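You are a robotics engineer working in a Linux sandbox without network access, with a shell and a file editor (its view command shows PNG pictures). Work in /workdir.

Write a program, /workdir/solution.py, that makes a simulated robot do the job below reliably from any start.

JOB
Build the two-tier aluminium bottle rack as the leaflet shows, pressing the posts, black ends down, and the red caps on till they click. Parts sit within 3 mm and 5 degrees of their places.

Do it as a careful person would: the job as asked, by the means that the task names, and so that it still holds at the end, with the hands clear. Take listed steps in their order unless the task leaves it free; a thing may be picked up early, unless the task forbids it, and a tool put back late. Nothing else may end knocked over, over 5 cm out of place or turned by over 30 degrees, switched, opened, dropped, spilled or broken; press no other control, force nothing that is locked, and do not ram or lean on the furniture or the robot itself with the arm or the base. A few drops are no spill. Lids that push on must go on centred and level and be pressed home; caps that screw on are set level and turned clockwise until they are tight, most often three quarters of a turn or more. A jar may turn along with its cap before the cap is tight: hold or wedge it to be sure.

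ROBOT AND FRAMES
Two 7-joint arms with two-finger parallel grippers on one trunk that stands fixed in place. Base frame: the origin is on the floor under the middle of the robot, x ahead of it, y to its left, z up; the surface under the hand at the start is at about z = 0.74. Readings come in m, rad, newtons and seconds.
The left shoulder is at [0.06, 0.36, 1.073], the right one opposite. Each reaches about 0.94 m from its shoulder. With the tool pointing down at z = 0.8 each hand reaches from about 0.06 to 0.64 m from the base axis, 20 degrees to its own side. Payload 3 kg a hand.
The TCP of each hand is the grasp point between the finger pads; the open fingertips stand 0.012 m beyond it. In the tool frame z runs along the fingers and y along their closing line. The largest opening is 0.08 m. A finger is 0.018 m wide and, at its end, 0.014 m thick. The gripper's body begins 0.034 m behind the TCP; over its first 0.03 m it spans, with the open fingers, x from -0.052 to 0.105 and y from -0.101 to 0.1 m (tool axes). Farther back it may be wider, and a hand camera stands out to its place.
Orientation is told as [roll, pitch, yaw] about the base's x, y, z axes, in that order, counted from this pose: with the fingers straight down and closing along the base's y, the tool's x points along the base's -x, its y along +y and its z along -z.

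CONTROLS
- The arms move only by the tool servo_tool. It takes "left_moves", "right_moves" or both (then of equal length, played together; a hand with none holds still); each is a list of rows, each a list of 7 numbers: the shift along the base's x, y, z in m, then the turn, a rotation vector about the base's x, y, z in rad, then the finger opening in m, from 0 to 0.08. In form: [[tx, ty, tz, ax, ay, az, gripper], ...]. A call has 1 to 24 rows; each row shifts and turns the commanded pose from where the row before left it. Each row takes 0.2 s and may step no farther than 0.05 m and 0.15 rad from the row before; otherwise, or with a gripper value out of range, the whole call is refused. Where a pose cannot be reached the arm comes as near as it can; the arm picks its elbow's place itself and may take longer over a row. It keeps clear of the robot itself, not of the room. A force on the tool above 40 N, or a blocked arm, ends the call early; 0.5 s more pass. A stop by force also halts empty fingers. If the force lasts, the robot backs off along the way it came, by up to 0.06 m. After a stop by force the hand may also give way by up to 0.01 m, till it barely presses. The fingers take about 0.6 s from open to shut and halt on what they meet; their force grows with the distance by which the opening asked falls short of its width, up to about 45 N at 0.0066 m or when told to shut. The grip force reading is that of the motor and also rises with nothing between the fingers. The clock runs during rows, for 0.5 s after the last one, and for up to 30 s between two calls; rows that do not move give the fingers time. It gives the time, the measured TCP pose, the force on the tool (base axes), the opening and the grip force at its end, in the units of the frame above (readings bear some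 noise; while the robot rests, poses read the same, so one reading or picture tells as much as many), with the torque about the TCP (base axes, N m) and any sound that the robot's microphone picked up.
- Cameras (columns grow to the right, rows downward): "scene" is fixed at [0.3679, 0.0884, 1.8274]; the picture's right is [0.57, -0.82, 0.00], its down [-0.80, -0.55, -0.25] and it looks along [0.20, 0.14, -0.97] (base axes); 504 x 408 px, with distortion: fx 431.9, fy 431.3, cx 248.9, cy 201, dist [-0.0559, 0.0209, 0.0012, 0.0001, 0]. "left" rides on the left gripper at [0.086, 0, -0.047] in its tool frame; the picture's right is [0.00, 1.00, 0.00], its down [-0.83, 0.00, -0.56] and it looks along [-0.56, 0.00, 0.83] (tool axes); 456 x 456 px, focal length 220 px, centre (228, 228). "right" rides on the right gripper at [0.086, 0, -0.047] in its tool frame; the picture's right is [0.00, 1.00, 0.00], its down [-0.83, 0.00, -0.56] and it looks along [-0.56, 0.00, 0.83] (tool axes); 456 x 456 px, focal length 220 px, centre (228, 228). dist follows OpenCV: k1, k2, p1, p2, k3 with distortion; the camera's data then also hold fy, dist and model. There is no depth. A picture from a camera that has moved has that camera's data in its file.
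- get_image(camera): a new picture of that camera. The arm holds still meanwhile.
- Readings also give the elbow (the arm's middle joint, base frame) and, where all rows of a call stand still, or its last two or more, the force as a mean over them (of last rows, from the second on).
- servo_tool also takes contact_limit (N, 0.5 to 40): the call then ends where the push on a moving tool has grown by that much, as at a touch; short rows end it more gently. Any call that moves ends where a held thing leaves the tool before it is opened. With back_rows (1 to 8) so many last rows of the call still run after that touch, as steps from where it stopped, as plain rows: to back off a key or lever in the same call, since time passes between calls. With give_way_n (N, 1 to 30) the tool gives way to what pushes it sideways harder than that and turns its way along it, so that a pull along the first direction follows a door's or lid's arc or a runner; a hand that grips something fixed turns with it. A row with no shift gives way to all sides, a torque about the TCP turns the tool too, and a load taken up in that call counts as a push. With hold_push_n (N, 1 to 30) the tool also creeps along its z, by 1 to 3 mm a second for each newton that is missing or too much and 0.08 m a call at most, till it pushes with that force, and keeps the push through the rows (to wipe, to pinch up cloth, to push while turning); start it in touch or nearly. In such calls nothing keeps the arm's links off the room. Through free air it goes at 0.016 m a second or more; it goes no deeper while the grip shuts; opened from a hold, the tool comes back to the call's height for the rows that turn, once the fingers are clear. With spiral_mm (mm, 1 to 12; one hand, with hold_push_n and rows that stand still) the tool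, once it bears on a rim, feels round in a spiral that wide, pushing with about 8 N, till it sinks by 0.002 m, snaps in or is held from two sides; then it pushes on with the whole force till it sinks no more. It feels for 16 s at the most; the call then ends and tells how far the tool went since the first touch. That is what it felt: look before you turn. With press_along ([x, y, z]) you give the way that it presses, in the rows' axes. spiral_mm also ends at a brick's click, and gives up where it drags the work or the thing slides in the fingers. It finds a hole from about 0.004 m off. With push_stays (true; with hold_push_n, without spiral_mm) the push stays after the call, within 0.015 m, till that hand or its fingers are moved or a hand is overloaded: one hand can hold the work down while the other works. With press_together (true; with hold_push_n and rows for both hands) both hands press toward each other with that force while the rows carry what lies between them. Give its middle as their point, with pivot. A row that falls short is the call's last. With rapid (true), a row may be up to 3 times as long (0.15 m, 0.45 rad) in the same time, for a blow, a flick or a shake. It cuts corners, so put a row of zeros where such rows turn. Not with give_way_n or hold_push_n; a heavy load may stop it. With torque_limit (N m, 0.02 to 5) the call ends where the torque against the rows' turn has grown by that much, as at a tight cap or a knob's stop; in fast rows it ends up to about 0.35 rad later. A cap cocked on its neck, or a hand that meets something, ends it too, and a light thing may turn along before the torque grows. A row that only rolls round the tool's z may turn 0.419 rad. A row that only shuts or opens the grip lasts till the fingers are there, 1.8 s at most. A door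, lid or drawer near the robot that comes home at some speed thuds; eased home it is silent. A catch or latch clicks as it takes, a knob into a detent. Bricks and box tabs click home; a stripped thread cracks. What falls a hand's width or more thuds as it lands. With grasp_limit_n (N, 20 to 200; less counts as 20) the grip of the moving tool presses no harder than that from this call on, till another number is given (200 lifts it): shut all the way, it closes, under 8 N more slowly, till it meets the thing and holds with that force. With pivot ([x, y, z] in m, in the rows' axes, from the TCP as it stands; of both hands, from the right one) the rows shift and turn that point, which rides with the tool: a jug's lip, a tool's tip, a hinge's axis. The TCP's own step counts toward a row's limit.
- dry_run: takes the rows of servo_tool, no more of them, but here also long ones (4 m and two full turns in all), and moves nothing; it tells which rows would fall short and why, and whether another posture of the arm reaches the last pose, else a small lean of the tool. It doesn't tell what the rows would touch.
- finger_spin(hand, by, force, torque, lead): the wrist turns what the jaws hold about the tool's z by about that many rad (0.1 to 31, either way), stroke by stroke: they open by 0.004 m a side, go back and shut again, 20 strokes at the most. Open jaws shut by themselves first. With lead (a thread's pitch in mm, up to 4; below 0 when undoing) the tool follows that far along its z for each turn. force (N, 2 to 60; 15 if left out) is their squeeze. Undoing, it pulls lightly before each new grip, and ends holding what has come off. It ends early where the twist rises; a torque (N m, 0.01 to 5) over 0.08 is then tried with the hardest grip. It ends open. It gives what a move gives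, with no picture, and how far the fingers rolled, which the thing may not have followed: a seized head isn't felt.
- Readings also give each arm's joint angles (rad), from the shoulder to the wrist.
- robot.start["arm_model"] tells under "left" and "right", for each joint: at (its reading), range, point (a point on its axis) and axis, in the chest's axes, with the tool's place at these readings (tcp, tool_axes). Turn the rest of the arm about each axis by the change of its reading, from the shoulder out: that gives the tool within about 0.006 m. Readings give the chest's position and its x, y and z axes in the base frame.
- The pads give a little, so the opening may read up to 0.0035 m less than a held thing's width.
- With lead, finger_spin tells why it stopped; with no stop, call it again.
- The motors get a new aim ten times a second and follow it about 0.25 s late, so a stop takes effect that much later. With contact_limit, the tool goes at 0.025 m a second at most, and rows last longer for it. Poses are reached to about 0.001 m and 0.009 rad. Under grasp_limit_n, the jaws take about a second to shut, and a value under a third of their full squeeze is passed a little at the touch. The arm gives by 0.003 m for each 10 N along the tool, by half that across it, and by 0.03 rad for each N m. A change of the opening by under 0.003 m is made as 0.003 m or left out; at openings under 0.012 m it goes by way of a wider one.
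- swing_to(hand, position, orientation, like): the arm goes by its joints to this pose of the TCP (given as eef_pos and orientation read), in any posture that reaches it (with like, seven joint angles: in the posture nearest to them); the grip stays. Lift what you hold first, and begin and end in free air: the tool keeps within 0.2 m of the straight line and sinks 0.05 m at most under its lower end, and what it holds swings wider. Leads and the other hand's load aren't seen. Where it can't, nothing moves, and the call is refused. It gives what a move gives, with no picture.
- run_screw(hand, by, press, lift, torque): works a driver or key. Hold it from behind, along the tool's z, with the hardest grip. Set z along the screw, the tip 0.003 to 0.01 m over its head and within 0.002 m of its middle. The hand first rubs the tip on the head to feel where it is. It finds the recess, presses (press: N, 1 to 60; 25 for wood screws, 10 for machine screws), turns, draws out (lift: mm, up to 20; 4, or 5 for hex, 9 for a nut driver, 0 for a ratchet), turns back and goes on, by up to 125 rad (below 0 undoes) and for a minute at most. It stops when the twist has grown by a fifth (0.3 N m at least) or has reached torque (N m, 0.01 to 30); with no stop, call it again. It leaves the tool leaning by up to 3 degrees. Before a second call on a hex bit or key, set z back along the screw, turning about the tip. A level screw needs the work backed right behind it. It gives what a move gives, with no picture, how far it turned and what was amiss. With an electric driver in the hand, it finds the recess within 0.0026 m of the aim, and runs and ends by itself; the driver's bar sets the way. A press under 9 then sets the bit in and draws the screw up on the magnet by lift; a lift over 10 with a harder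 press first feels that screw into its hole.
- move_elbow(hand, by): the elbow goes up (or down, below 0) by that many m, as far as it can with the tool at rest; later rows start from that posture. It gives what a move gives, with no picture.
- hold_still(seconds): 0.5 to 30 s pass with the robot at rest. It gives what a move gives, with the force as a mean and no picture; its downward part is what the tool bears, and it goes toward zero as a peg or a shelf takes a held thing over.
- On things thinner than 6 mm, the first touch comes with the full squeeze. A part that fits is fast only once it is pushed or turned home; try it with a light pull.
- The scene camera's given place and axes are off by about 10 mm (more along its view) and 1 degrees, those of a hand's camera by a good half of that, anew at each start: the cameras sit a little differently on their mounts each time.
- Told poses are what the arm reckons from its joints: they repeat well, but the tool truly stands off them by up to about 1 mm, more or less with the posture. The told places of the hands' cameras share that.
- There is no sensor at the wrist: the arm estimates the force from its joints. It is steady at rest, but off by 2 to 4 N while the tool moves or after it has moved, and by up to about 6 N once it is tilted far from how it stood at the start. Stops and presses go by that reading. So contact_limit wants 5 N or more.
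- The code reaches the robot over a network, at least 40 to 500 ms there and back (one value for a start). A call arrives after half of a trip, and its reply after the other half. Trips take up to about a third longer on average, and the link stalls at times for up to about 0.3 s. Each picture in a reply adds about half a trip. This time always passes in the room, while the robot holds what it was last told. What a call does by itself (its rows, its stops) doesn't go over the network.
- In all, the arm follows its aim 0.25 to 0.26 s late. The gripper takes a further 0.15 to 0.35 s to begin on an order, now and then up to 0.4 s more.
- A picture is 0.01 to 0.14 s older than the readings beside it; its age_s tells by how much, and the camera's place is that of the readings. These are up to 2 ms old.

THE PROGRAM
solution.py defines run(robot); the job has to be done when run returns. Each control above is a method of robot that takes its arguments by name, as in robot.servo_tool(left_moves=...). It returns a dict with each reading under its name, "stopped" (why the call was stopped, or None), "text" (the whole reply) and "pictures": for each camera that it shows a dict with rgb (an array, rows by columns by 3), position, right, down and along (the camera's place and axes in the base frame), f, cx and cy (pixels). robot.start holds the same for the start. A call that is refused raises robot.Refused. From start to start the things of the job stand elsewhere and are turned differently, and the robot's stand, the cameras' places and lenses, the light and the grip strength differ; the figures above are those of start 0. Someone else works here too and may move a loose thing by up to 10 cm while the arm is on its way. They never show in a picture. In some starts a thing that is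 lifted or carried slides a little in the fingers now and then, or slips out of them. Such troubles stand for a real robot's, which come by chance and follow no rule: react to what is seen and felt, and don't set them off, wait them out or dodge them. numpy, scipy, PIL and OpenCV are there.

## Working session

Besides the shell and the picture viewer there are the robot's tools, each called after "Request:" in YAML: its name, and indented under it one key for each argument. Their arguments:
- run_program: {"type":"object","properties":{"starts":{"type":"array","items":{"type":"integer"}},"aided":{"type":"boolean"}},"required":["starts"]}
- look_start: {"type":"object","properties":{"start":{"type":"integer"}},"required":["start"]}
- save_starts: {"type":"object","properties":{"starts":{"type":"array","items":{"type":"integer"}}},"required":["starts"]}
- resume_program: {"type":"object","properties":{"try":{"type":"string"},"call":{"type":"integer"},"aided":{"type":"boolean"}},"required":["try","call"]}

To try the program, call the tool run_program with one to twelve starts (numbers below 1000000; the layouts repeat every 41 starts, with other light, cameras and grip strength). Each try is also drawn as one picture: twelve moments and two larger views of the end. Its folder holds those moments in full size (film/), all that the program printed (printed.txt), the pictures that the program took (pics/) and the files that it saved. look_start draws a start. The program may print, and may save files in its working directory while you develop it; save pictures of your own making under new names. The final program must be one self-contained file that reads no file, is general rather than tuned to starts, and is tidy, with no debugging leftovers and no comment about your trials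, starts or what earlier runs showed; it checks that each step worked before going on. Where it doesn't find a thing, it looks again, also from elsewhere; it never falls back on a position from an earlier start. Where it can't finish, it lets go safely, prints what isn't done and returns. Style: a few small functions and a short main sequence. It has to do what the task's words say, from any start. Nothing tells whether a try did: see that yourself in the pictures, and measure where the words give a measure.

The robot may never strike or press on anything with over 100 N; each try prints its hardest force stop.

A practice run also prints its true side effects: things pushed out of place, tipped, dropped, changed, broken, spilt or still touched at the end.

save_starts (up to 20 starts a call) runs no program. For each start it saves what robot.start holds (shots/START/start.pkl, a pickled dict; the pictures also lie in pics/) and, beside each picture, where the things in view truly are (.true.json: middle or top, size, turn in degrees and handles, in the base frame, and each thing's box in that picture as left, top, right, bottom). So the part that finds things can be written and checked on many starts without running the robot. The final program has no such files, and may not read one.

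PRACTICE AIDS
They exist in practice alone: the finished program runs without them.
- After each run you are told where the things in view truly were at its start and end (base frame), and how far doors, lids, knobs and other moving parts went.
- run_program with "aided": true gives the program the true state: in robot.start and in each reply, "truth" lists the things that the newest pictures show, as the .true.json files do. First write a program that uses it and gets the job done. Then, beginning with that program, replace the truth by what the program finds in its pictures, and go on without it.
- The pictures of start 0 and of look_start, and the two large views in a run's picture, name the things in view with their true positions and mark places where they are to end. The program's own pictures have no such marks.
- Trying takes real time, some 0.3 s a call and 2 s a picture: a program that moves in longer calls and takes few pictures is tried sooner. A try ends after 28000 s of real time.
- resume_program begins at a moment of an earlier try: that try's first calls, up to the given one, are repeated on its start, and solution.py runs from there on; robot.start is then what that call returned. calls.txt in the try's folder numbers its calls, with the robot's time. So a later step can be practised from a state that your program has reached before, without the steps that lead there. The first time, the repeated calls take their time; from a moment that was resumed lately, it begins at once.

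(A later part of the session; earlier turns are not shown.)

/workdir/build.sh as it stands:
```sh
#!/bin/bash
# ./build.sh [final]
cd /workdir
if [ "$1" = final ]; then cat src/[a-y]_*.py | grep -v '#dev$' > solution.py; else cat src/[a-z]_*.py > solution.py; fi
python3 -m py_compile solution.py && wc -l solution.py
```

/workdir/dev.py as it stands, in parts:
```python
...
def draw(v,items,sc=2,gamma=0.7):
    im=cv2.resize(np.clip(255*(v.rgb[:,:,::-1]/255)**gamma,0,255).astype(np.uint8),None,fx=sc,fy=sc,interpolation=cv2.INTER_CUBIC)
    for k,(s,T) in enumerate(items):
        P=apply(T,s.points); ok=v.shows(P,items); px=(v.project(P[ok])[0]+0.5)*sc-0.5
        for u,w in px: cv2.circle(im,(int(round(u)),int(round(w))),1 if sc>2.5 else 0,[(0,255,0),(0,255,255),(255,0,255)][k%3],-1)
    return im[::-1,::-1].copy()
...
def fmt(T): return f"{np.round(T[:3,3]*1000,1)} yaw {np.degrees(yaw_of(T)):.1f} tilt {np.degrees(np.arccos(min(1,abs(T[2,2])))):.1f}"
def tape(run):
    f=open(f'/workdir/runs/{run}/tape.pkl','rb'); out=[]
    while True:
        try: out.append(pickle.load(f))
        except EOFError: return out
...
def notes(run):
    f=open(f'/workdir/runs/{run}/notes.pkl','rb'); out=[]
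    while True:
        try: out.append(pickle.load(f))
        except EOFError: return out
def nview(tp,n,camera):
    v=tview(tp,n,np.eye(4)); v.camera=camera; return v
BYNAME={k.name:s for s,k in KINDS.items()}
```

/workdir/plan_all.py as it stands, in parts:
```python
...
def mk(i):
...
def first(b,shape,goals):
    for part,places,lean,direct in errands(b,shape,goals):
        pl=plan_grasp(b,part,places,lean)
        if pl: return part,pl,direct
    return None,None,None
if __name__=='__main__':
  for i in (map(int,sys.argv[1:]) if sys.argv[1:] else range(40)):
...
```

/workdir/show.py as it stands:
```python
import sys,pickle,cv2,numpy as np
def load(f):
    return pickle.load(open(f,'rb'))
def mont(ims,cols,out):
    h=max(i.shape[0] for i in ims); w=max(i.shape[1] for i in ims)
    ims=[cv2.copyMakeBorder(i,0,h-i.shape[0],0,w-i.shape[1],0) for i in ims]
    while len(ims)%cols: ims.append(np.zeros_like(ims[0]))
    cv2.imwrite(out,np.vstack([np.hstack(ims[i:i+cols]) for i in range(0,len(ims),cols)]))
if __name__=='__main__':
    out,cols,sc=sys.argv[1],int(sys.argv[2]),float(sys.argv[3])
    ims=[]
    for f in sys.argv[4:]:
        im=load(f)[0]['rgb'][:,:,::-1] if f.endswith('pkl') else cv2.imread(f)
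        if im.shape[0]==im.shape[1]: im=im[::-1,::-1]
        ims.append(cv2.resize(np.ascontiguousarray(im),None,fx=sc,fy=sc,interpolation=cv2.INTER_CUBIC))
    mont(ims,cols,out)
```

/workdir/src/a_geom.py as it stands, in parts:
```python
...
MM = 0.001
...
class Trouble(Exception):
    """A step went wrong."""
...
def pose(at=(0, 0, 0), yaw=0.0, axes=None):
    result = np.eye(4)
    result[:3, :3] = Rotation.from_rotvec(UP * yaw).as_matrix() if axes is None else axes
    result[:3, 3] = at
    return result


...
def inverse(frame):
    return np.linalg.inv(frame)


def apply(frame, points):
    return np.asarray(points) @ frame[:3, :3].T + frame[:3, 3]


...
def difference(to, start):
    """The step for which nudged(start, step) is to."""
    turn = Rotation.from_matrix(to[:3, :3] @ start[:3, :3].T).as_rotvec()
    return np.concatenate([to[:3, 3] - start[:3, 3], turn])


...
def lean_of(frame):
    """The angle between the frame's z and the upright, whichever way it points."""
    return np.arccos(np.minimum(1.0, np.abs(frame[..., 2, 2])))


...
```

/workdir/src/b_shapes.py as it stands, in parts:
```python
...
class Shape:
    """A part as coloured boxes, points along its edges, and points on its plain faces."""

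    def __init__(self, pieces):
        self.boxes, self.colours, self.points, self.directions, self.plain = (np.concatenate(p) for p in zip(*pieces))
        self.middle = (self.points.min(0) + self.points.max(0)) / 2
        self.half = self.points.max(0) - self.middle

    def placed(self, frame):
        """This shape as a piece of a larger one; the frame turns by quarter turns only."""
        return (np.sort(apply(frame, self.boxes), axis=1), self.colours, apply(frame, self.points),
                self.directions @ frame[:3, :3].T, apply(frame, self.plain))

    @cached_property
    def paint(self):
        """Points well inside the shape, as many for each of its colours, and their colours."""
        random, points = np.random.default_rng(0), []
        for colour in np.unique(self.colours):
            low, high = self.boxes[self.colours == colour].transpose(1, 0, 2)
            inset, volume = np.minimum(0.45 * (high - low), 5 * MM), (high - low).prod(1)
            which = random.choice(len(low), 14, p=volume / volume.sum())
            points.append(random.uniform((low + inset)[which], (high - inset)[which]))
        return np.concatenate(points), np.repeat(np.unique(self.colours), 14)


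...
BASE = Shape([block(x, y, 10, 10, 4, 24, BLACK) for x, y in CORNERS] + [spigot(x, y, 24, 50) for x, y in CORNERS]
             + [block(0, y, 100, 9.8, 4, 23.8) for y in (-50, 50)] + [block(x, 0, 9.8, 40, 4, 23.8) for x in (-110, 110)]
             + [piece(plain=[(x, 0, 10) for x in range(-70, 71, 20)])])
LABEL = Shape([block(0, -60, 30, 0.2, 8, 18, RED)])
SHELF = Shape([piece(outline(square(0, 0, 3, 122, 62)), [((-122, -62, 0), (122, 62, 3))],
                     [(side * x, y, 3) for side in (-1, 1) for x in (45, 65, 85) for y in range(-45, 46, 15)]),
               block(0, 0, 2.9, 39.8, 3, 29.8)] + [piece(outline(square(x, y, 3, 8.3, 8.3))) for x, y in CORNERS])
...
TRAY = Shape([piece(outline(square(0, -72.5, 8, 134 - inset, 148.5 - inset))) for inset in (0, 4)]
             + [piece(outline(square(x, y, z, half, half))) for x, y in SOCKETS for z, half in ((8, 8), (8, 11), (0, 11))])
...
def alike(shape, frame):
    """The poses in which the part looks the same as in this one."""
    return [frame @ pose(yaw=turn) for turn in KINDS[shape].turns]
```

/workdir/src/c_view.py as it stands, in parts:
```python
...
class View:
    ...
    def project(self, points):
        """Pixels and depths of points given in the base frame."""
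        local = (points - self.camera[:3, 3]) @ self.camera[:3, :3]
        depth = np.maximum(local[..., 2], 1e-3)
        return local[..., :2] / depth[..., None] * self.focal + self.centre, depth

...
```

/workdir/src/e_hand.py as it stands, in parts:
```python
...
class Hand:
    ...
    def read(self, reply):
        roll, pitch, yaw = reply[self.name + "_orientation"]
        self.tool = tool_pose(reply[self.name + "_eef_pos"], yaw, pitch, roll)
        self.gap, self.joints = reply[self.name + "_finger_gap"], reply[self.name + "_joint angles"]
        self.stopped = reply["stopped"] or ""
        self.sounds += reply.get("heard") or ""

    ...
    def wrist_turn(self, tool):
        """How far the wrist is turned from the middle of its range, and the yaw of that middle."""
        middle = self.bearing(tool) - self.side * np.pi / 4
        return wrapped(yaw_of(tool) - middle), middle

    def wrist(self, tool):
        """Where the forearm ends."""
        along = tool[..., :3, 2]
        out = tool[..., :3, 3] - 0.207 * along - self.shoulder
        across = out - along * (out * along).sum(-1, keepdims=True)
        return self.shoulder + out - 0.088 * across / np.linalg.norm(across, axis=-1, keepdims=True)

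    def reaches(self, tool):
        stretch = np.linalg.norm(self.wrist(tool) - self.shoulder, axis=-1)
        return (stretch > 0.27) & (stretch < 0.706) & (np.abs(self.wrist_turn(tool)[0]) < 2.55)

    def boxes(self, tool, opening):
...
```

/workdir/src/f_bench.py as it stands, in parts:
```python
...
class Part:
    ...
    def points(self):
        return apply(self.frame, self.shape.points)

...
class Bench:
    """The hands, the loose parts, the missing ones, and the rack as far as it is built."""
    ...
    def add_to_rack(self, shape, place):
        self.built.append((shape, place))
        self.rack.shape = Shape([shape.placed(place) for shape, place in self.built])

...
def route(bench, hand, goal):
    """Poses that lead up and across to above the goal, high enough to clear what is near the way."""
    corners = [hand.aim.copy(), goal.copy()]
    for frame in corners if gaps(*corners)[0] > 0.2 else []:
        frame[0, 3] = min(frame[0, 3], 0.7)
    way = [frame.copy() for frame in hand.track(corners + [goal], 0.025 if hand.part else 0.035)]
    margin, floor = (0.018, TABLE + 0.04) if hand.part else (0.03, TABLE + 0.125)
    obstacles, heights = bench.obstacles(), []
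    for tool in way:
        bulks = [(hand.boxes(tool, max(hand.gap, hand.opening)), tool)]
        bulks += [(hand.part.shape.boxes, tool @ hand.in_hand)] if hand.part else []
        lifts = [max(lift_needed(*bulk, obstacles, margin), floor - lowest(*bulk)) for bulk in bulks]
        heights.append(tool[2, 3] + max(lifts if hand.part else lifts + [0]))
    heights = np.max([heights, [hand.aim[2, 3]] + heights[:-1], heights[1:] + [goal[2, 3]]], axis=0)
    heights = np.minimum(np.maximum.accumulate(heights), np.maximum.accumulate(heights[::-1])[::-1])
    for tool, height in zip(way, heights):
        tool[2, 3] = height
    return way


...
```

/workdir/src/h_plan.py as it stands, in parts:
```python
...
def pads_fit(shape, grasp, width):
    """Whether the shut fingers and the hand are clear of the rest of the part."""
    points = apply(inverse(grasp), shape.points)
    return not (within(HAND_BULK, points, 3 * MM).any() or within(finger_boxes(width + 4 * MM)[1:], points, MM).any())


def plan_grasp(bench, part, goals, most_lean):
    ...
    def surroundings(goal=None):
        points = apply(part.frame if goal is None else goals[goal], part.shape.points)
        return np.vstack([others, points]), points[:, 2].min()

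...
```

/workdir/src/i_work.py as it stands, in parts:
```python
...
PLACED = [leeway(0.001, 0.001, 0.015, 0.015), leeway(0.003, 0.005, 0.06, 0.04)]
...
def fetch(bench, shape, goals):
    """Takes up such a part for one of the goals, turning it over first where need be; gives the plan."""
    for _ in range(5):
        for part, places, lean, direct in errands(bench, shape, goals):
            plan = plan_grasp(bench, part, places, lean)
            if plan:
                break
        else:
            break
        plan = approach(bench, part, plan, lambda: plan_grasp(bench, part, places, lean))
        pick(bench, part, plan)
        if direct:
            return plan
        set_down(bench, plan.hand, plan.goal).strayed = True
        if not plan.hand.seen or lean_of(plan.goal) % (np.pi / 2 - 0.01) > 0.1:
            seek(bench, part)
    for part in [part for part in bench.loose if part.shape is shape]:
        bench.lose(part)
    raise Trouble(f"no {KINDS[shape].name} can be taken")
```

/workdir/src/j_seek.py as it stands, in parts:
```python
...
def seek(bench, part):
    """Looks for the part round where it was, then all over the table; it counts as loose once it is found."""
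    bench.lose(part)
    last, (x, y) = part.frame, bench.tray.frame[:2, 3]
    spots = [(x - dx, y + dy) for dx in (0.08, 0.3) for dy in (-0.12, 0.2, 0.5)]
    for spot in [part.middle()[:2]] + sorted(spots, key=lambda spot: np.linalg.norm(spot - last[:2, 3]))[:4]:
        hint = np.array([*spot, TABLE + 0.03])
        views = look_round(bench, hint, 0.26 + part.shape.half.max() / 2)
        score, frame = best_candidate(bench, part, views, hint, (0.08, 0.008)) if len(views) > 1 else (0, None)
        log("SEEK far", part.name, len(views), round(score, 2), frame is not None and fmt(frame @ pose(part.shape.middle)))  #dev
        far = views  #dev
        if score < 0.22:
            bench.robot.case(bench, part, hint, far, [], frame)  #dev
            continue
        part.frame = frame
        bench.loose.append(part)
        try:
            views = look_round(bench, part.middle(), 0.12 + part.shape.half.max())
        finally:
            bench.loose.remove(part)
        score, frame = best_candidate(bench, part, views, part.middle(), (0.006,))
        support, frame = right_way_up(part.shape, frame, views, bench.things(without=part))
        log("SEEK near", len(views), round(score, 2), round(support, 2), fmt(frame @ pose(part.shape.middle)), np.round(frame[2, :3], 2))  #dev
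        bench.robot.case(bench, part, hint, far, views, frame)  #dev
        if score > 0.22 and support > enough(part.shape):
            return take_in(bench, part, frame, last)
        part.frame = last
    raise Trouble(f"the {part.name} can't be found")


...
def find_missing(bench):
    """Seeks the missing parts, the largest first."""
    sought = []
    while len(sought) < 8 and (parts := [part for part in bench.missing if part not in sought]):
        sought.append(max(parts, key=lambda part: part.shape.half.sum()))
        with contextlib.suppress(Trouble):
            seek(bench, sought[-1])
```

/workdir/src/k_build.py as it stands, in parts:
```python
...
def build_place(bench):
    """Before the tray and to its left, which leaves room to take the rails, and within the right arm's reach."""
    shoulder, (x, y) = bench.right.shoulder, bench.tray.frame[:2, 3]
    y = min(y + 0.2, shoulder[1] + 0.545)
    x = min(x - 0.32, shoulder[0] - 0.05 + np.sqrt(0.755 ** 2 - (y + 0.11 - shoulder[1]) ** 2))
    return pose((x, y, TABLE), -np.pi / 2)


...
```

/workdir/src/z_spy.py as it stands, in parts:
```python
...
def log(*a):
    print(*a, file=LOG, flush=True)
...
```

```bash
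cd /workdir && grep -n "TROUBLE" runs/016_start31/log.txt | head -2; grep -B14 -A14 -m1 "TROUBLE" runs/016_start31/log.txt | grep -v tier| sed 's/  */ /g' | cut -c1-200; grep "SEEK" runs/016_start31/log.txt | cut -c1-150 | head; echo; grep -B8 -A75 -m1 "TROUBLE" runs/016_start8/log.txt | grep -v "move\|look"| sed 's/  */ /g' | cut -c1-200
```

```text
819:TROUBLE the fingers missed the shelf
832:TROUBLE no shelf can be taken
relocate short rail 0.93 [439.4 250. 868. ] yaw -179.6 tilt 0.3 [-0.1 -0.1 -0.3 -3.4 4.7 1.6]
PLACED short rail [-0.1 -0.1 -0.3 -3.4 4.7 1.6] ''
PICK shelf left [ 0. 0. 20.] yaw -90.0 tilt 0.0 [-0.5 0. 0. ] 0.02 leans 0.42 0.0 goal [440.1 140.1 888.4] yaw 90.3 tilt 0.1
 move right [ 519.8 -499.7 1059.1] yaw 0.0 tilt 0.3 err [-0.2 0.3 -0.9 -2. 4. 0. ] gap 0.0292 #331 t=582.1 F=[0.0, 0.1, -1.2] 
 move left [854.5 632.2 887.4] yaw -72.8 tilt 23.6 err [-0. 0.8 -0.2 -0.8 2.8 -0.2] gap 0.0197 #332 t=586.1 F=[0.7, -0.2, 1.4] 
 move left [854.8 632.6 821.6] yaw -72.9 tilt 23.8 err [ 0.3 1.2 0.4 0.5 -1. -1.5] gap 0.0197 #333 t=587.3 F=[0.8, 0.1, 1.4] 
 look #334 left
relocate shelf 0.71 [854.1 632.7 755.8] yaw 18.6 tilt 6.4 [ 1.6 0.7 -0.6 5.2 3.2 -2.3]
 move left [856.2 632.2 806.1] yaw -73.0 tilt 23.7 err [-0. 0.2 0.5 1. 0.9 2. ] gap 0.0197 #335 t=589.1 F=[1.1, 1.0, 1.1] 
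 move left [857.3 632.4 780.6] yaw -73.0 tilt 23.7 err [1.1 0.4 5. 1. 0.9 2. ] gap 0.0197 {'contact_limit': 8} #336 t=591.5 F=[0.0, 0.8, 3.2] TOUCH
 move left [855.9 632.4 781. ] yaw -73.0 tilt 23.7 err [-1.4 0. 0.4 0. 0. 0. ] gap 0.0197 #337 t=592.5 F=[0.8, 0.6, 2.9] 
TROUBLE the fingers missed the shelf
 move left [855.8 631.8 820.6] yaw -73.0 tilt 23.7 err [-0.1 -0.6 -0.4 0. 0. 0. ] gap 0.0197 #338 t=594.2 F=[0.6, 1.4, 0.6] 
 move left [855.6 632.2 896.9] yaw -73.0 tilt 24.0 err [-0.3 -0. -0.7 1.3 -3.8 -1.3] gap 0.0799 #339 t=595.4 F=[1.6, -0.8, 2.0] 
 move left [786.1 554.6 983.9] yaw 47.6 tilt 2.8 err [ 0.9 -0.4 -0.6 -0.7 0.7 1.2] gap 0.0799 #340 t=599.8 F=[0.9, 1.7, 1.5] 
 look #341 left
 move left [773.7 629.7 993.9] yaw 1.6 tilt 2.7 err [ 0.5 0. 0.1 0.1 -3. -1.8] gap 0.0799 #342 t=602.3 F=[0.0, 1.2, 1.4] 
 look #343 left
 move left [746. 764.1 935.6] yaw -49.9 tilt 22.9 err [ 0.9 0.6 0. 3.1 -2.2 -1.2] gap 0.0799 #344 t=605.2 F=[1.2, -0.6, 0.1] 
 look #345 left
 move left [ 849.7 597.4 1004.8] yaw -101.4 tilt 31.4 err [ 0.8 -0.7 -1.3 -2. 0.4 0.2] gap 0.0799 #346 t=609.9 F=[1.1, 0.4, 2.3] 
 look #347 left
SEEK far shelf 4 0.85 [857.4 632.2 771.2] yaw 18.6 tilt 6.4
 move left [ 846.7 596.9 1001.9] yaw -89.6 tilt 28.5 err [ 27.9 6.9 79.5 252.7 651.5 -2317.8] gap 0.0799 #348 t=619.9 F=[0.5, 0.8, 0.9] 
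TROUBLE no shelf can be taken
 move left [ 844.9 595.9 1001.5] yaw -88.6 tilt 28.2 err [ 58.2 40.9 16.2 242. 646.2 -2303.5] gap 0.0799 #349 t=620.8 F=[0.8, 0.5, 1.0] 
SEEK far shelf 4 0.85 [857.4 632.2 771.2] yaw 18.6 tilt 6.4

PICK base frame left [ 0. -50. 22.5] yaw -180.0 tilt 0.0 [0. 0. 0.] 0.034 leans 0.0 0.0 goal [399.3 177. 740. ] yaw 90.0 tilt 0.0
 tier 0.35 [-4.4 -4.9 0.4 -1.7 0.5 5.4]
 tier 0.45 [-3.8 19.9 0.1 -2.4 0.9 -2.4]
 tier 0.55 [ -1.1 17.9 0. -18.1 1.3 6.6]
relocate base frame 0.41 [690.3 311.5 740.1] yaw 140.2 tilt 1.1 [ -1.1 17.9 0. -18.1 1.3 6.6]
TROUBLE the base frame is not where it was
SEEK far base frame 6 0.71 [652.8 343.3 768.1] yaw 139.4 tilt 0.7
 way [ 0. -0. 1.] 0.702 0.738 0.62
 way [-0. 0. 1.] 0.703 0.738 0.62
SEEK near 6 0.71 0.74 [653.1 343. 767. ] yaw -40.7 tilt 0.1 [ 0. -0. 1.]
PICK base frame left [ 0. 50. 22.5] yaw -0.0 tilt 0.0 [0. 0. 0.] 0.034 leans 0.0 0.0 goal [399.3 177. 740. ] yaw -90.0 tilt 0.0
 tier 0.85 [-0.1 0.1 0.2 5.8 1.1 -1.4]
 tier 0.85 [-0.1 0.1 0.2 5.8 1. -1.4]
relocate base frame 0.85 [653. 343.1 740.2] yaw -40.8 tilt 0.2 [-0.1 0.1 0.2 5.8 1.1 -1.4]
 tier 0.78 [-1.1 0.2 -0. 6.4 -2.7 2.6]
 tier 0.77 [-1.4 0.2 0.2 8.3 -2.3 2.3]
 tier 0.77 [-0.6 0.2 0.1 7.8 -2.2 2.4]
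hold 0.78 [-1.1 0.2 -0. 6.4 -2.7 2.6]
 tier 0.75 [ 0.9 -0.2 0.2 -1.8 -0.8 -2.8]
 tier 0.78 [-1.7 -0.4 0.7 5. 5.6 -0. ]
 tier 0.77 [ 1.9 -0.4 0.8 6.1 6.7 0.1]
hold 0.76 [ 0.6 -0.2 0.2 -0.8 0.2 -2.4]
LEFT TO GO [ 0.8 -0.1 0.7 2. 1.1 1. ]
 tier 0.74 [0.4 0.6 0.6 2.2 0. 1.4]
 tier 0.74 [0.4 0.6 0.7 2.1 0.2 1.5]
relocate base frame 0.74 [399.7 177.6 740.6] yaw -89.9 tilt 0.1 [0.4 0.6 0.6 2.2 0. 1.4]
 tier 0.82 [-0.1 0.9 0.2 -1.1 0. 3.5]
 tier 0.82 [-0.1 0.9 0.2 -1.1 -0. 3.6]
relocate rack 0.82 [399.6 178.5 740.8] yaw -89.7 tilt 0.1 [-0.1 0.9 0.2 -1.1 0. 3.5]
red [1.0230812 1.0337199 1.0360848]
```

```bash
cd /workdir && cat > t15.py <<'E'
from dev import *
tp=tape(sys.argv[1])
print([np.round(r,2).tolist() for r in tp[0][2]['arm_model']['left']['range']])
for n in range(int(sys.argv[2]),int(sys.argv[3])):
    name,kw,r=tp[n]
    if name!='servo_tool': continue
    h=next(k for k in kw if k.endswith('moves'))[:-6]
    print(n,len(kw[h+'_moves']),np.sum(kw[h+'_moves'],0)[:6],np.array(r[h+'_joint angles']),np.array(r[h+'_orientation']),[l[:250] for l in r['text'].split('\n') if not l.startswith(('left','right','chest','clock','stops so'))])
E
python3 t15.py 016_start31 338 352
```

```text
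[[-2.86, 2.86], [-1.73, 1.73], [-2.86, 2.86], [0.1, 3.04], [-2.86, 2.86], [-0.58, 3.12], [-3.65, 2.08]]
338 5 [ 0.    0.    0.04 -0.   -0.   -0.  ] [-0.26  1.12 -0.11  1.09  0.03  0.53 -1.57] [ 0.41  0.07 -1.24] []
339 2 [0.   0.   0.08 0.   0.   0.  ] [-0.26  0.98 -0.1   1.15  0.02  0.6  -1.57] [ 0.41  0.07 -1.25] []
340 18 [-0.07 -0.08  0.09 -0.35 -0.02  2.08] [ 0.08  0.77 -0.5   1.24  0.35  1.17  0.41] [ 0.   -0.05  0.83] []
342 7 [-0.01  0.07  0.01 -0.04  0.09 -0.8 ] [-0.16  0.88 -0.36  0.96  0.26  1.38 -0.43] [0.   0.05 0.03] []
344 10 [-0.03  0.13 -0.06 -0.18 -0.4  -0.9 ] [-0.6   0.99 -0.04  0.92  0.46  1.23 -1.64] [ 0.   -0.4  -0.87] []
346 18 [ 0.1  -0.17  0.07  0.89  0.23 -0.9 ] [-0.09  0.93 -0.21  0.93 -0.38  1.1  -1.82] [ 0.    0.55 -1.77] []
348 23 [-0.03 -0.01 -0.08 -0.2  -0.4   2.6 ] [-0.13  1.2  -0.21  0.43 -0.3   1.43 -1.73] [ 0.    0.5  -1.56] []
349 20 [-0.06 -0.04 -0.02 -0.15 -0.4   2.39] [-0.13  1.19 -0.21  0.45 -0.29  1.44 -1.72] [ 0.    0.49 -1.55] []
350 20 [-0.06 -0.04 -0.02 -0.15 -0.4   2.38] [-0.12  1.19 -0.22  0.43 -0.29  1.45 -1.7 ] [ 0.    0.49 -1.53] []
351 20 [-0.06 -0.04 -0.02 -0.15 -0.4   2.36] [-0.12  1.19 -0.22  0.44 -0.28  1.45 -1.69] [ 0.01  0.49 -1.51] []
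```

```bash
cd /workdir && cat > ed.py <<'E'
def sub(f,a,b,n=1):
    f='/workdir/src/'+[x for x in __import__('os').listdir('/workdir/src') if x.startswith(f+'_')][0]
    s=open(f).read(); assert a in s,(f,a); open(f,'w').write(s.replace(a,b,n))
E
python3 - <<'E'
from ed import sub
sub('b','''    @cached_property
    def paint(self):''','''    @cached_property
    def skin(self):
        """Points along the edges and all over the top of wide plates."""
        plates = [itertools.product(np.arange(low[0], high[0], 8 * MM), np.arange(low[1], high[1], 8 * MM), high[2:])
                  for low, high in self.boxes if min((high - low)[:2]) > 0.03]
        return np.array([*self.points, *itertools.chain(*plates)])

    @cached_property
    def paint(self):''')
sub('f','return apply(self.frame, self.shape.points)','return apply(self.frame, self.shape.skin)')
sub('h','points = apply(inverse(grasp), shape.points)','points = apply(inverse(grasp), shape.skin)')
sub('h','goals[goal], part.shape.points)','goals[goal], part.shape.skin)')
sub('e','''    def reaches(self, tool):
        stretch = np.linalg.norm(self.wrist(tool) - self.shoulder, axis=-1)
        return (stretch > 0.27) & (stretch < 0.706) & (np.abs(self.wrist_turn(tool)[0]) < 2.55)
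''','''    def stretch(self, tool):
        return np.linalg.norm(self.wrist(tool) - self.shoulder, axis=-1)

    def reaches(self, tool):
        return (np.abs(self.stretch(tool) - 0.488) < 0.218) & (np.abs(self.wrist_turn(tool)[0]) < 2.55)
''')
sub('f','''    margin, floor = (0.018''','''    for tool in way[1:-1]:
        bearing = hand.bearing(tool)
        tool[:2, 3] -= max(hand.stretch(tool) - 0.69, 0) * np.array([np.cos(bearing), np.sin(bearing)])
    margin, floor = (0.018''')
sub('j','''    raise Trouble(f"the {part.name} can't be found")
''','''    print(f"The {part.name} can't be found.")
''')
sub('j','''        with contextlib.suppress(Trouble):
            seek(bench, sought[-1])
''','''        seek(bench, sought[-1])
''')
sub('i','''if not plan.hand.seen or lean_of(plan.goal) % (np.pi / 2 - 0.01) > 0.1:''','''if not plan.hand.seen or np.abs(plan.goal[2, :3]).max() < 0.99:''')
E
cat > t16.py <<'E'
from plan_all import *
import dev
b=mk(31); b.rack=Part(BASE,build_place(b)); b.add_to_rack(BASE,np.eye(4))
for run,fr in (('016_start31',None),):
    k=[k for w,n,k in notes(run) if w=='relocate' and k['kind']=='shelf'][-1]
    b.loose=[Part(SHELF,k['frame'])]
    p,pl,d=first(b,SHELF,alike(SHELF,b.rack.frame@pose((0,0,.148))))
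    t=p.frame@pl.grasp@pl.skew
    print(fmt(pl.grasp),difference(pl.skew,np.eye(4)),pl.opening,d,pl.hand.stretch(t),fmt(t))
E
python3 t16.py; python3 plan_all.py 31 37 8 22 29
```

```text
[ 0.   0.  28.5] yaw -90.0 tilt 0.0 [ 0.   0.   0.  -0.5  0.   0. ] 0.03 True 0.692117904146787 [857.1 631.7 784.1] yaw -73.0 tilt 23.8
31 1s shelf l 0.0 s0.3 [ 0 0 26];
37 1s shelf l 0.0 s0.1 [ 0 0 20];
8 1s 
22 1s long po r 0.4 s0.0 [ 0 0 82];
29 1s 
```

```bash
cd /workdir && sed -i 's/^DROPS = .*/DROPS = 0.25/' src/z_spy.py && ./build.sh && cat > ev.sh <<'E'
#!/bin/bash
# events of a run
awk '/^PICK/{p=$0} /^INJECTED|^TROUBLE|^EXC/{if(p)print p; p=""; print; s=2; next} /^SEEK|^   truth/{print; next} /^PICK/{if(s>0){print; p=""}} /^PLACED/{if(s>0)print; s=0}' /workdir/runs/$1/log.txt | sed 's/  */ /g; s/\[ /[/g; s/ yaw [-0-9.]* tilt [0-9.]* \[0. 0. 0.\]//; s/corner //; s/TROUBLE the/T:/' | grep -v "left the fingers" | cut -c1-${2:-150}
E
chmod +x ev.sh
```

```text
1509 solution.py
```

Request:
run_program:
  starts: [31,5]
  aided: true

```text
start 31: the program ran to its end; ended at 1482 s after 805 calls; force stops 0; side effects: none; picture: runs/017_start31/film.png
truly, at the start (base frame, m): rack base frame middle [0.633, 0.301, 0.765], turned -88.0 degrees; rack shelf middle [0.561, 0.614, 0.769], turned 176.0 degrees; rack shelf middle [0.856, 0.634, 0.77], turned -161.0 degrees; corner joint middle [0.71, 0.033, 0.775], turned -88.0 degrees; corner joint middle [0.713, -0.029, 0.775], turned -88.0 degrees; corner joint middle [0.716, -0.091, 0.775], turned -88.0 degrees; corner joint middle [0.718, -0.153, 0.775], turned -88.0 degrees; long rail middle [0.613, -0.042, 0.754], turned -88.0 degrees; short rail middle [0.658, 0.02, 0.754], turned -88.0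 degrees; long rail middle [0.566, -0.044, 0.754], turned -88.0 degrees; short rail middle [0.663, -0.1, 0.754], turned -88.0 degrees; back guard rail middle [0.761, -0.057, 0.763], turned -88.0 degrees; long post middle [0.808, 0.057, 0.794], turned -88.0 degrees; long post middle [0.81, 0.012, 0.794], turned -88.0 degrees; long post middle [0.812, -0.033, 0.794], turned -88.0 degrees; long post middle [0.814, -0.078, 0.794], turned -88.0 degrees
truly, at the end (base frame, m): rack base frame middle [0.442, 0.141, 0.765], turned -90.0 degrees; rack shelf middle [0.443, 0.14, 0.779], turned -90.0 degrees; rack shelf middle [0.441, 0.14, 0.903], turned -90.0 degrees; corner joint middle [0.485, 0.037, 0.879], turned 90.0 degrees; corner joint middle [0.484, 0.244, 0.879], turned 180.0 degrees; corner joint middle [0.399, 0.037, 0.879], turned 0.0 degrees; corner joint middle [0.399, 0.243, 0.879], turned -90.0 degrees; long rail middle [0.392, 0.14, 0.878], turned -90.0 degrees; short rail middle [0.442, 0.03, 0.878], turned -180.0 degrees; back guard rail middle [0.492, 0.14, 0.938], turned -90.0 degrees; long post middle [0.492, 0.031, 0.818], turned -90.0 degrees; long post middle [0.392, 0.03, 0.818], turned -90.0 degrees; long post middle [0.391, 0.25, 0.818], turned -90.0 degrees; short post middle [0.492, 0.03, 0.915], turned -89.0 degrees; red end cap middle [0.392, 0.25, 0.903], turned -91.0 degrees; short post middle [0.491, 0.251, 0.915], turned -90.0 degrees
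Trouble: the corner joint left the fingers
Trouble: the corner joint left the fingers
Trouble: the short post left the fingers
The rack is built.

start 5: the program ran to its end; ended at 1894 s after 974 calls; force stops 0; side effects: none; picture: runs/017_start5/film.png
truly, at the start (base frame, m): rack base frame middle [0.663, 0.277, 0.765], turned -165.0 degrees; rack shelf middle [0.598, 0.629, 0.773], turned -112.0 degrees; rack shelf middle [0.79, 0.65, 0.773], turned -89.0 degrees; corner joint middle [0.71, 0.08, 0.775], turned -87.0 degrees; corner joint middle [0.714, 0.018, 0.775], turned -87.0 degrees; corner joint middle [0.717, -0.043, 0.775], turned -87.0 degrees; corner joint middle [0.721, -0.105, 0.775], turned -87.0 degrees; long rail middle [0.614, 0.005, 0.754], turned -87.0 degrees; short rail middle [0.658, 0.067, 0.754], turned -87.0 degrees; long rail middle [0.567, 0.002, 0.754], turned -87.0 degrees; short rail middle [0.665, -0.052, 0.754], turned -87.0 degrees; back guard rail middle [0.762, -0.009, 0.763], turned -87.0 degrees; long post middle [0.808, 0.106, 0.794], turned -87.0 degrees; long post middle [0.81, 0.061, 0.794], turned -87.0 degrees; long post middle [0.813, 0.017, 0.794], turned -87.0 degrees; long post middle [0.816, -0.028, 0.794], turned -87.0 degrees
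truly, at the end (base frame, m): rack base frame middle [0.384, 0.185, 0.765], turned 90.0 degrees; rack shelf middle [0.384, 0.184, 0.779], turned -90.0 degrees; rack shelf middle [0.79, 0.65, 0.773], turned -89.0 degrees; corner joint middle [0.428, 0.287, 0.879], turned 180.0 degrees; corner joint middle [0.427, 0.081, 0.879], turned 89.0 degrees; corner joint middle [0.342, 0.288, 0.879], turned -90.0 degrees; corner joint middle [0.341, 0.082, 0.879], turned -1.0 degrees; long rail middle [0.435, 0.184, 0.878], turned -90.0 degrees; short rail middle [0.658, 0.067, 0.754], turned -87.0 degrees; long rail middle [0.494, 0.154, 0.75], turned -80.0 degrees; short rail middle [0.665, -0.053, 0.754], turned -87.0 degrees; back guard rail middle [0.763, -0.009, 0.763], turned -87.0 degrees; long post middle [0.435, 0.294, 0.818], turned -91.0 degrees; long post middle [0.433, 0.074, 0.818], turned 0.0 degrees; long post middle [0.335, 0.295, 0.818], turned -91.0 degrees; long post middle [0.333, 0.075, 0.818], turned -90.0 degrees
Trouble: the shelf left the fingers
Trouble: the long post left the fingers
Trouble: the corner joint left the fingers
Trouble: the corner joint left the fingers
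Trouble: the fingers missed the corner joint
Trouble: the fingers missed the corner joint
Trouble: the fingers missed the corner joint
Trouble: the long rail left the fingers
Trouble: no long rail can be taken
Trouble: no long rail can be taken
Trouble: no long rail can be taken
Trouble: no long rail can be taken
Trouble: no long rail can be taken
Trouble: no long rail can be taken
Trouble: no long rail can be taken
Not done (gave up after several tries); still to fit: long rail, short rail, short rail, shelf, red cap, red cap, short post, short post, guard rail
```

```bash
cd /workdir && ./ev.sh 017_start31 140; echo; ./ev.sh 017_start5 140 | head -75
```

```text
PICK joint right [0. 0. 54.] 0.028999999999999998 leans 0.0 0.0 goal [491. 30.1 849.5] yaw 90.3 tilt 0.1
INJECTED DROP
SEEK far joint 6 0.36 [635. 30.1 762.2] yaw -7.3 tilt 83.4
SEEK near 6 0.44 0.53 [636.5 29.7 764.9] yaw -6.1 tilt 89.9 [-1. 0. 0.]
 truth [0.638, 0.03, 0.765] -97.0 90
PICK joint right [-8.5 7. 30. ] 0.048 leans 0.4 0.87 goal [385.9 -151.1 741.6] yaw 180.0 tilt 17.2
SEEK far joint 6 0.67 [322.9 -172.7 753.6] yaw 165.9 tilt 64.2
SEEK near 6 0.73 0.65 [323.5 -172.9 753.5] yaw 167.3 tilt 63.8 [-0.64 -0.63 -0.44]
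 truth [0.324, -0.172, 0.753] 30.0 116
PICK joint left [-9.9 -6.8 31. ] yaw -0.0 tilt 90.0 [0.1 0. 0. ] 0.07100000000000001 leans 0.4 0.6 goal [362.9 -127.2 764. ] yaw -90.0 tilt 
SEEK far joint 6 0.65 [367.6 -156. 755.5] yaw -86.8 tilt 87.7
SEEK near 6 0.71 0.69 [367.5 -156.1 757. ] yaw -86.3 tilt 89.9 [-1. -0. 0.]
 truth [0.369, -0.155, 0.757] 149.0 90
PICK joint left [-3.8 0. 57.9] 0.028999999999999998 leans 0.8 0.77 goal [362.9 -165.3 740. ] yaw -0.0 tilt 0.0
PICK joint right [0. 0. 54.] 0.028999999999999998 leans 0.0 0.0 goal [491. 30.1 849.5] yaw 90.3 tilt 0.1
PLACED joint [0.4 0.3 -0.4 1.4 -0.8 -1.4] ''
PICK joint right [0. 0. 54.] 0.028999999999999998 leans 0.0 0.01 goal [391.5 29.6 849.2] yaw 0.4 tilt 0.3
INJECTED DROP
SEEK far joint 6 0.3 [682.7 -86.1 761.1] yaw 51.5 tilt 79.5
SEEK near 6 0.38 0.55 [682.1 -87. 763.6] yaw 82.4 tilt 80.7 [0.08 -0.98 -0.16]
 truth [0.683, -0.086, 0.763] -124.0 100
PICK joint right [0. -12. 31.] yaw -0.0 tilt 90.0 [0.2 0. 0. ] 0.076 leans 0.22 0.81 goal [377.7 -126.6 760. ] yaw 91.2 tilt 85.8
SEEK far joint 6 0.6 [375. -157. 755.9] yaw 83.4 tilt 89.9
SEEK near 6 0.69 0.64 [375.2 -156.6 757.3] yaw 84.1 tilt 89.9 [1. 0. -0.]
 truth [0.376, -0.156, 0.757] -149.0 90
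PICK joint left [12. 0. 54.] 0.028999999999999998 leans 0.8 0.77 goal [377.1 -151.1 740. ] yaw 180.0 tilt 0.0
PICK joint right [0. 0. 54.] 0.028999999999999998 leans 0.0 0.01 goal [391.5 29.6 849.2] yaw 0.4 tilt 0.3
PLACED joint [-0.7 -0.2 -0.1 6.4 4.6 2. ] ''
PICK short post right [0. 0. 37.5] 0.029 leans 0.1 0.1 goal [491.5 29.7 892.9] yaw -89.7 tilt 0.3
INJECTED DROP
SEEK far short post 6 0.58 [691.8 -124. 771.8] yaw 0.2 tilt 1.1
SEEK near 6 0.47 0.73 [691.6 -124.3 767. ] yaw 92.6 tilt 0.2 [-0. 0. 1.]
PICK short post right [0. 0. 32.] 0.034 leans 0.0 0.0 goal [491.5 29.7 892.9] yaw 90.3 tilt 0.3
PLACED short post [0.3 -0.7 -1. -0.3 -4.3 -1.9] 'snap'

PICK shelf left [0. 0. 20.] 0.02 leans 0.01 0.0 goal [386.8 185. 765. ] yaw 89.8 tilt 0.1
INJECTED DROP
SEEK far shelf 6 0.88 [577.1 569.6 772.6] yaw -109.3 tilt 11.6
SEEK near 6 0.88 0.89 [577.1 569.8 772.8] yaw -109.0 tilt 10.3 [-0.05 0.17 0.98]
 truth [0.577, 0.57, 0.771] -108.0 10
PICK shelf left [0. 0. 20.] 0.02 leans 0.09 0.1 goal [386.8 185. 765. ] yaw -90.2 tilt 0.1
PLACED shelf [-0. -0.4 0.4 -2.9 2.1 3.1] ''
PICK long post left [0. 0. 90.5] 0.029 leans 0.1 0.1 goal [434.6 73.7 768.3] yaw -90.4 tilt 0.1
INJECTED DROP
SEEK far long post 6 0.51 [690.3 45.8 774.3] yaw -60.8 tilt 84.2
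SEEK near 6 0.53 0.82 [689.1 45.7 770.2] yaw 1.2 tilt 76.6 [0.97 -0. 0.23]
 truth [0.688, 0.045, 0.77] -177.0 77
PICK long post right [5.5 0. 82. ] 0.034 leans 0.87 0.47 goal [434.6 73.7 768.3] yaw 179.6 tilt 0.1
PLACED long post [1.2 0.2 -1.1 0.9 -8.5 -1.8] 'snap'
PICK joint right [0. 0. 54.] 0.028999999999999998 leans 0.0 0.0 goal [336.3 295. 849.7] yaw -90.4 tilt 0.2
INJECTED DROP
SEEK far joint 6 0.7 [514.9 133.6 752.4] yaw 22.4 tilt 67.6
SEEK near 6 0.73 0.73 [515.5 134.5 753.9] yaw 23.3 tilt 64.0 [-0.64 -0.64 -0.44]
 truth [0.514, 0.134, 0.753] -114.0 116
PICK joint right [-9.4 -7.5 31. ] yaw -0.0 tilt 90.0 [0.1 0. 0. ] 0.07100000000000001 leans 0.37 0.67 goal [379.4 -78.2 764. ] yaw -120.0 ti
PICK joint left [-3.8 0. 57.9] 0.028999999999999998 leans 0.8 0.77 goal [362.9 -115.7 740. ] yaw -0.0 tilt 0.0
PICK joint right [0. 0. 54.] 0.028999999999999998 leans 0.01 0.0 goal [336.3 295. 849.7] yaw -90.4 tilt 0.2
PLACED joint [0.1 0.4 0.1 1.6 -5.1 9.6] ''
PICK joint right [0. 0. 54.] 0.028999999999999998 leans 0.0 0.0 goal [334.3 75.3 849.5] yaw -0.5 tilt 0.1
INJECTED DROP
SEEK far joint 6 0.54 [613.2 -139.5 760.5] yaw 103.2 tilt 83.5
SEEK near 6 0.56 0.59 [613.6 -139.3 760.4] yaw 104.0 tilt 83.8 [-0.87 -0.48 -0.11]
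 truth [0.613, -0.14, 0.76] -1.0 97
PICK joint left [-12. 7. 30.] yaw -180.0 tilt 67.1 [0.35 0. 0. ] 0.058 leans 0.5 0.91 goal [384.7 -97.3 741.9] yaw -178.9 tilt 17.2
T: fingers missed the joint
SEEK far joint 6 0.5 [614. -139.2 760.4] yaw 103.4 tilt 84.8
SEEK near 6 0.55 0.59 [613.6 -139.3 760.3] yaw 104.2 tilt 83.7 [-0.87 -0.48 -0.11]
 truth [0.613, -0.14, 0.76] -1.0 97
PICK joint left [-12. 7. 30.] yaw -180.0 tilt 67.1 [0.35 0. 0. ] 0.058 leans 0.5 0.91 goal [384.7 -97.3 741.9] yaw -178.9 tilt 17.2
T: fingers missed the joint
SEEK far joint 6 0.5 [613. -139.2 760.3] yaw 103.7 tilt 83.2
SEEK near 6 0.55 0.6 [613.5 -139.1 760.4] yaw 104.5 tilt 83.2 [-0.87 -0.48 -0.12]
 truth [0.613, -0.14, 0.76] -2.0 97
PICK joint left [-12. 7. 30.] yaw -180.0 tilt 67.1 [0.35 0. 0. ] 0.058 leans 0.51 0.91 goal [384.7 -97.3 741.9] yaw -178.9 tilt 17.2
T: fingers missed the joint
SEEK far joint 6 0.51 [608.2 -133.6 758.2] yaw 118.0 tilt 63.8
SEEK near 6 0.56 0.58 [609. -134.1 757.7] yaw 120.4 tilt 64.4 [-0.64 -0.64 -0.43]
 truth [0.608, -0.135, 0.757] -16.0 116
PICK joint right [-8.5 0. 31. ] yaw -0.0 tilt 90.0 [-0.2 0. 0. ] 0.076 leans 0.25 0.8 goal [377.1 -139.6 764. ] yaw 90.0 tilt 90.0
PICK joint right [-9.9 0. 60.8] yaw -0.0 tilt 55.6 [0. 0. -0.1] 0.028999999999999998 leans 0.6 0.97 goal [360.3 -111.2 740. ] yaw -30.0 tilt
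PICK joint right [-4.2 0. 57.5] 0.028999999999999998 leans 0.68 0.87 goal [360.3 -111.2 740. ] yaw -30.0 tilt 0.0
PICK joint right [0. 0. 54.] 0.028999999999999998 leans 0.0 0.0 goal [334.3 75.3 849.5] yaw -0.5 tilt 0.1
PLACED joint [-0.2 0.5 0. 1.5 0.3 -3.3] ''
PICK long rail right [-25. 0. 22.] 0.034 leans 0.0 0.0 goal [435.2 184.3 869.2] yaw -90.3 tilt 0.2
INJECTED DROP
SEEK far long rail 6 0.74 [486.2 155.5 755.2] yaw -80.3 tilt 48.3
SEEK near 6 0.76 0.8 [494. 153.7 749.3] yaw -80.1 tilt 0.7 [0. -0.01 -1. ]
 truth [0.494, 0.154, 0.75] -80.0 180
PICK long rail right [-25. 0. 15.5] 0.034 leans 0.0 0.0 goal [435.2 184.3 869.2] yaw -90.3 tilt 0.2
PLACED long rail [0.3 0.1 -0.4 0. 1.9 0.1] ''
TROUBLE no long rail can be taken
SEEK far long rail 6 0.8 [493.3 154.3 748.7] yaw -80.0 tilt 1.7
SEEK near 6 0.84 0.78 [494. 154.1 749.4] yaw 99.9 tilt 0.9 [0. 0.02 -1. ]
 truth [0.494, 0.154, 0.75] -80.0 180
TROUBLE no long rail can be taken
SEEK far long rail 6 0.8 [492.9 153.6 748. ] yaw 99.8 tilt 2.4
SEEK near 6 0.83 0.77 [494. 153.9 749.3] yaw -80.1 tilt 1.2 [-0. -0.02 -1. ]
 truth [0.494, 0.154, 0.75] -80.0 180
TROUBLE no long rail can be taken
SEEK far long rail 6 0.8 [493.3 153.2 749. ] yaw -80.2 tilt 1.7
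SEEK near 6 0.84 0.78 [494.2 154.1 749.5] yaw 99.9 tilt 0.2 [-0. -0. -1.]
 truth [0.494, 0.154, 0.75] -80.0 180
TROUBLE no long rail can be taken
SEEK far long rail 6 0.82 [493.4 153.7 748.5] yaw 99.3 tilt 1.0
SEEK near 6 0.85 0.78 [493.9 153.9 749.3] yaw 99.9 tilt 0.9 [-0. 0.02 -1. ]
 truth [0.494, 0.154, 0.75] -80.0 180
TROUBLE no long rail can be taken
SEEK far long rail 6 0.82 [492.9 153.9 749.3] yaw 99.7 tilt 1.3
SEEK near 6 0.86 0.78 [494. 154. 749.5] yaw 99.9 tilt 0.3 [-0. 0. -1.]
 truth [0.494, 0.154, 0.75] -80.0 180
```

```bash
cd /workdir && cat > cases.py <<'E'
from dev import *
import dev
BYNAME['label']=LABEL
class FB(Bench):
    def __init__(s,k,start):
        class R: pass
        r=R(); r.start=start; Bench.__init__(s,r)
        for n,T in k['things']:
            if n=='rack' or n=='base frame' and k['built']:
                s.rack=Part(BASE,T)
                for m,P in k['built']: s.add_to_rack(BYNAME[m],P)
            elif n=='rim': s.tray=Part(TRAY,T,'tray')
            else: s.loose.append(Part(BYNAME[n],T))
def cases(run,only=None):
    tp=tape(run)
    for i,k in enumerate(k for w,n,k in notes(run) if w=='case'):
        if only and i not in only: continue
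        yield i,k,FB(k,tp[0][2]),[nview(tp,*a) for a in k['far']],[nview(tp,*a) for a in k['near']]
def crop(v,items,sc=3,half=50):
    im=draw(v,items,sc=sc); s,T=items[0]
    c=((455-v.project(apply(T,s.middle))[0]+0.5)*sc).astype(int); h=int(half*sc)
    im=cv2.copyMakeBorder(im,h,h,h,h,0); c=np.clip(c,0,int(456*sc))
    return im[c[1]:c[1]+2*h,c[0]:c[0]+2*h]
if __name__=='__main__':
    ims=[]
    for a in sys.argv[1:]:
        run,*only=a.split(':')
        for i,k,b,far,near in cases(run,[int(x) for x in only]):
            sh=BYNAME.get(k['kind'],BASE); V=near or far; big=sh.half.max()>0.045
            for v in (V[1],V[-2]):
                im=crop(v,[(sh,k['found'])],*((1,130) if big else (2,65))); cv2.putText(im,f'{run[9:]}:{i}',(3,14),0,0.5,(0,255,255)); ims.append(im)
    mont(ims,6,'m.jpg')
E
python3 cases.py 017_start31 017_start5:0:1:2:3:4:5:6:7
```

```text
(no output)
```

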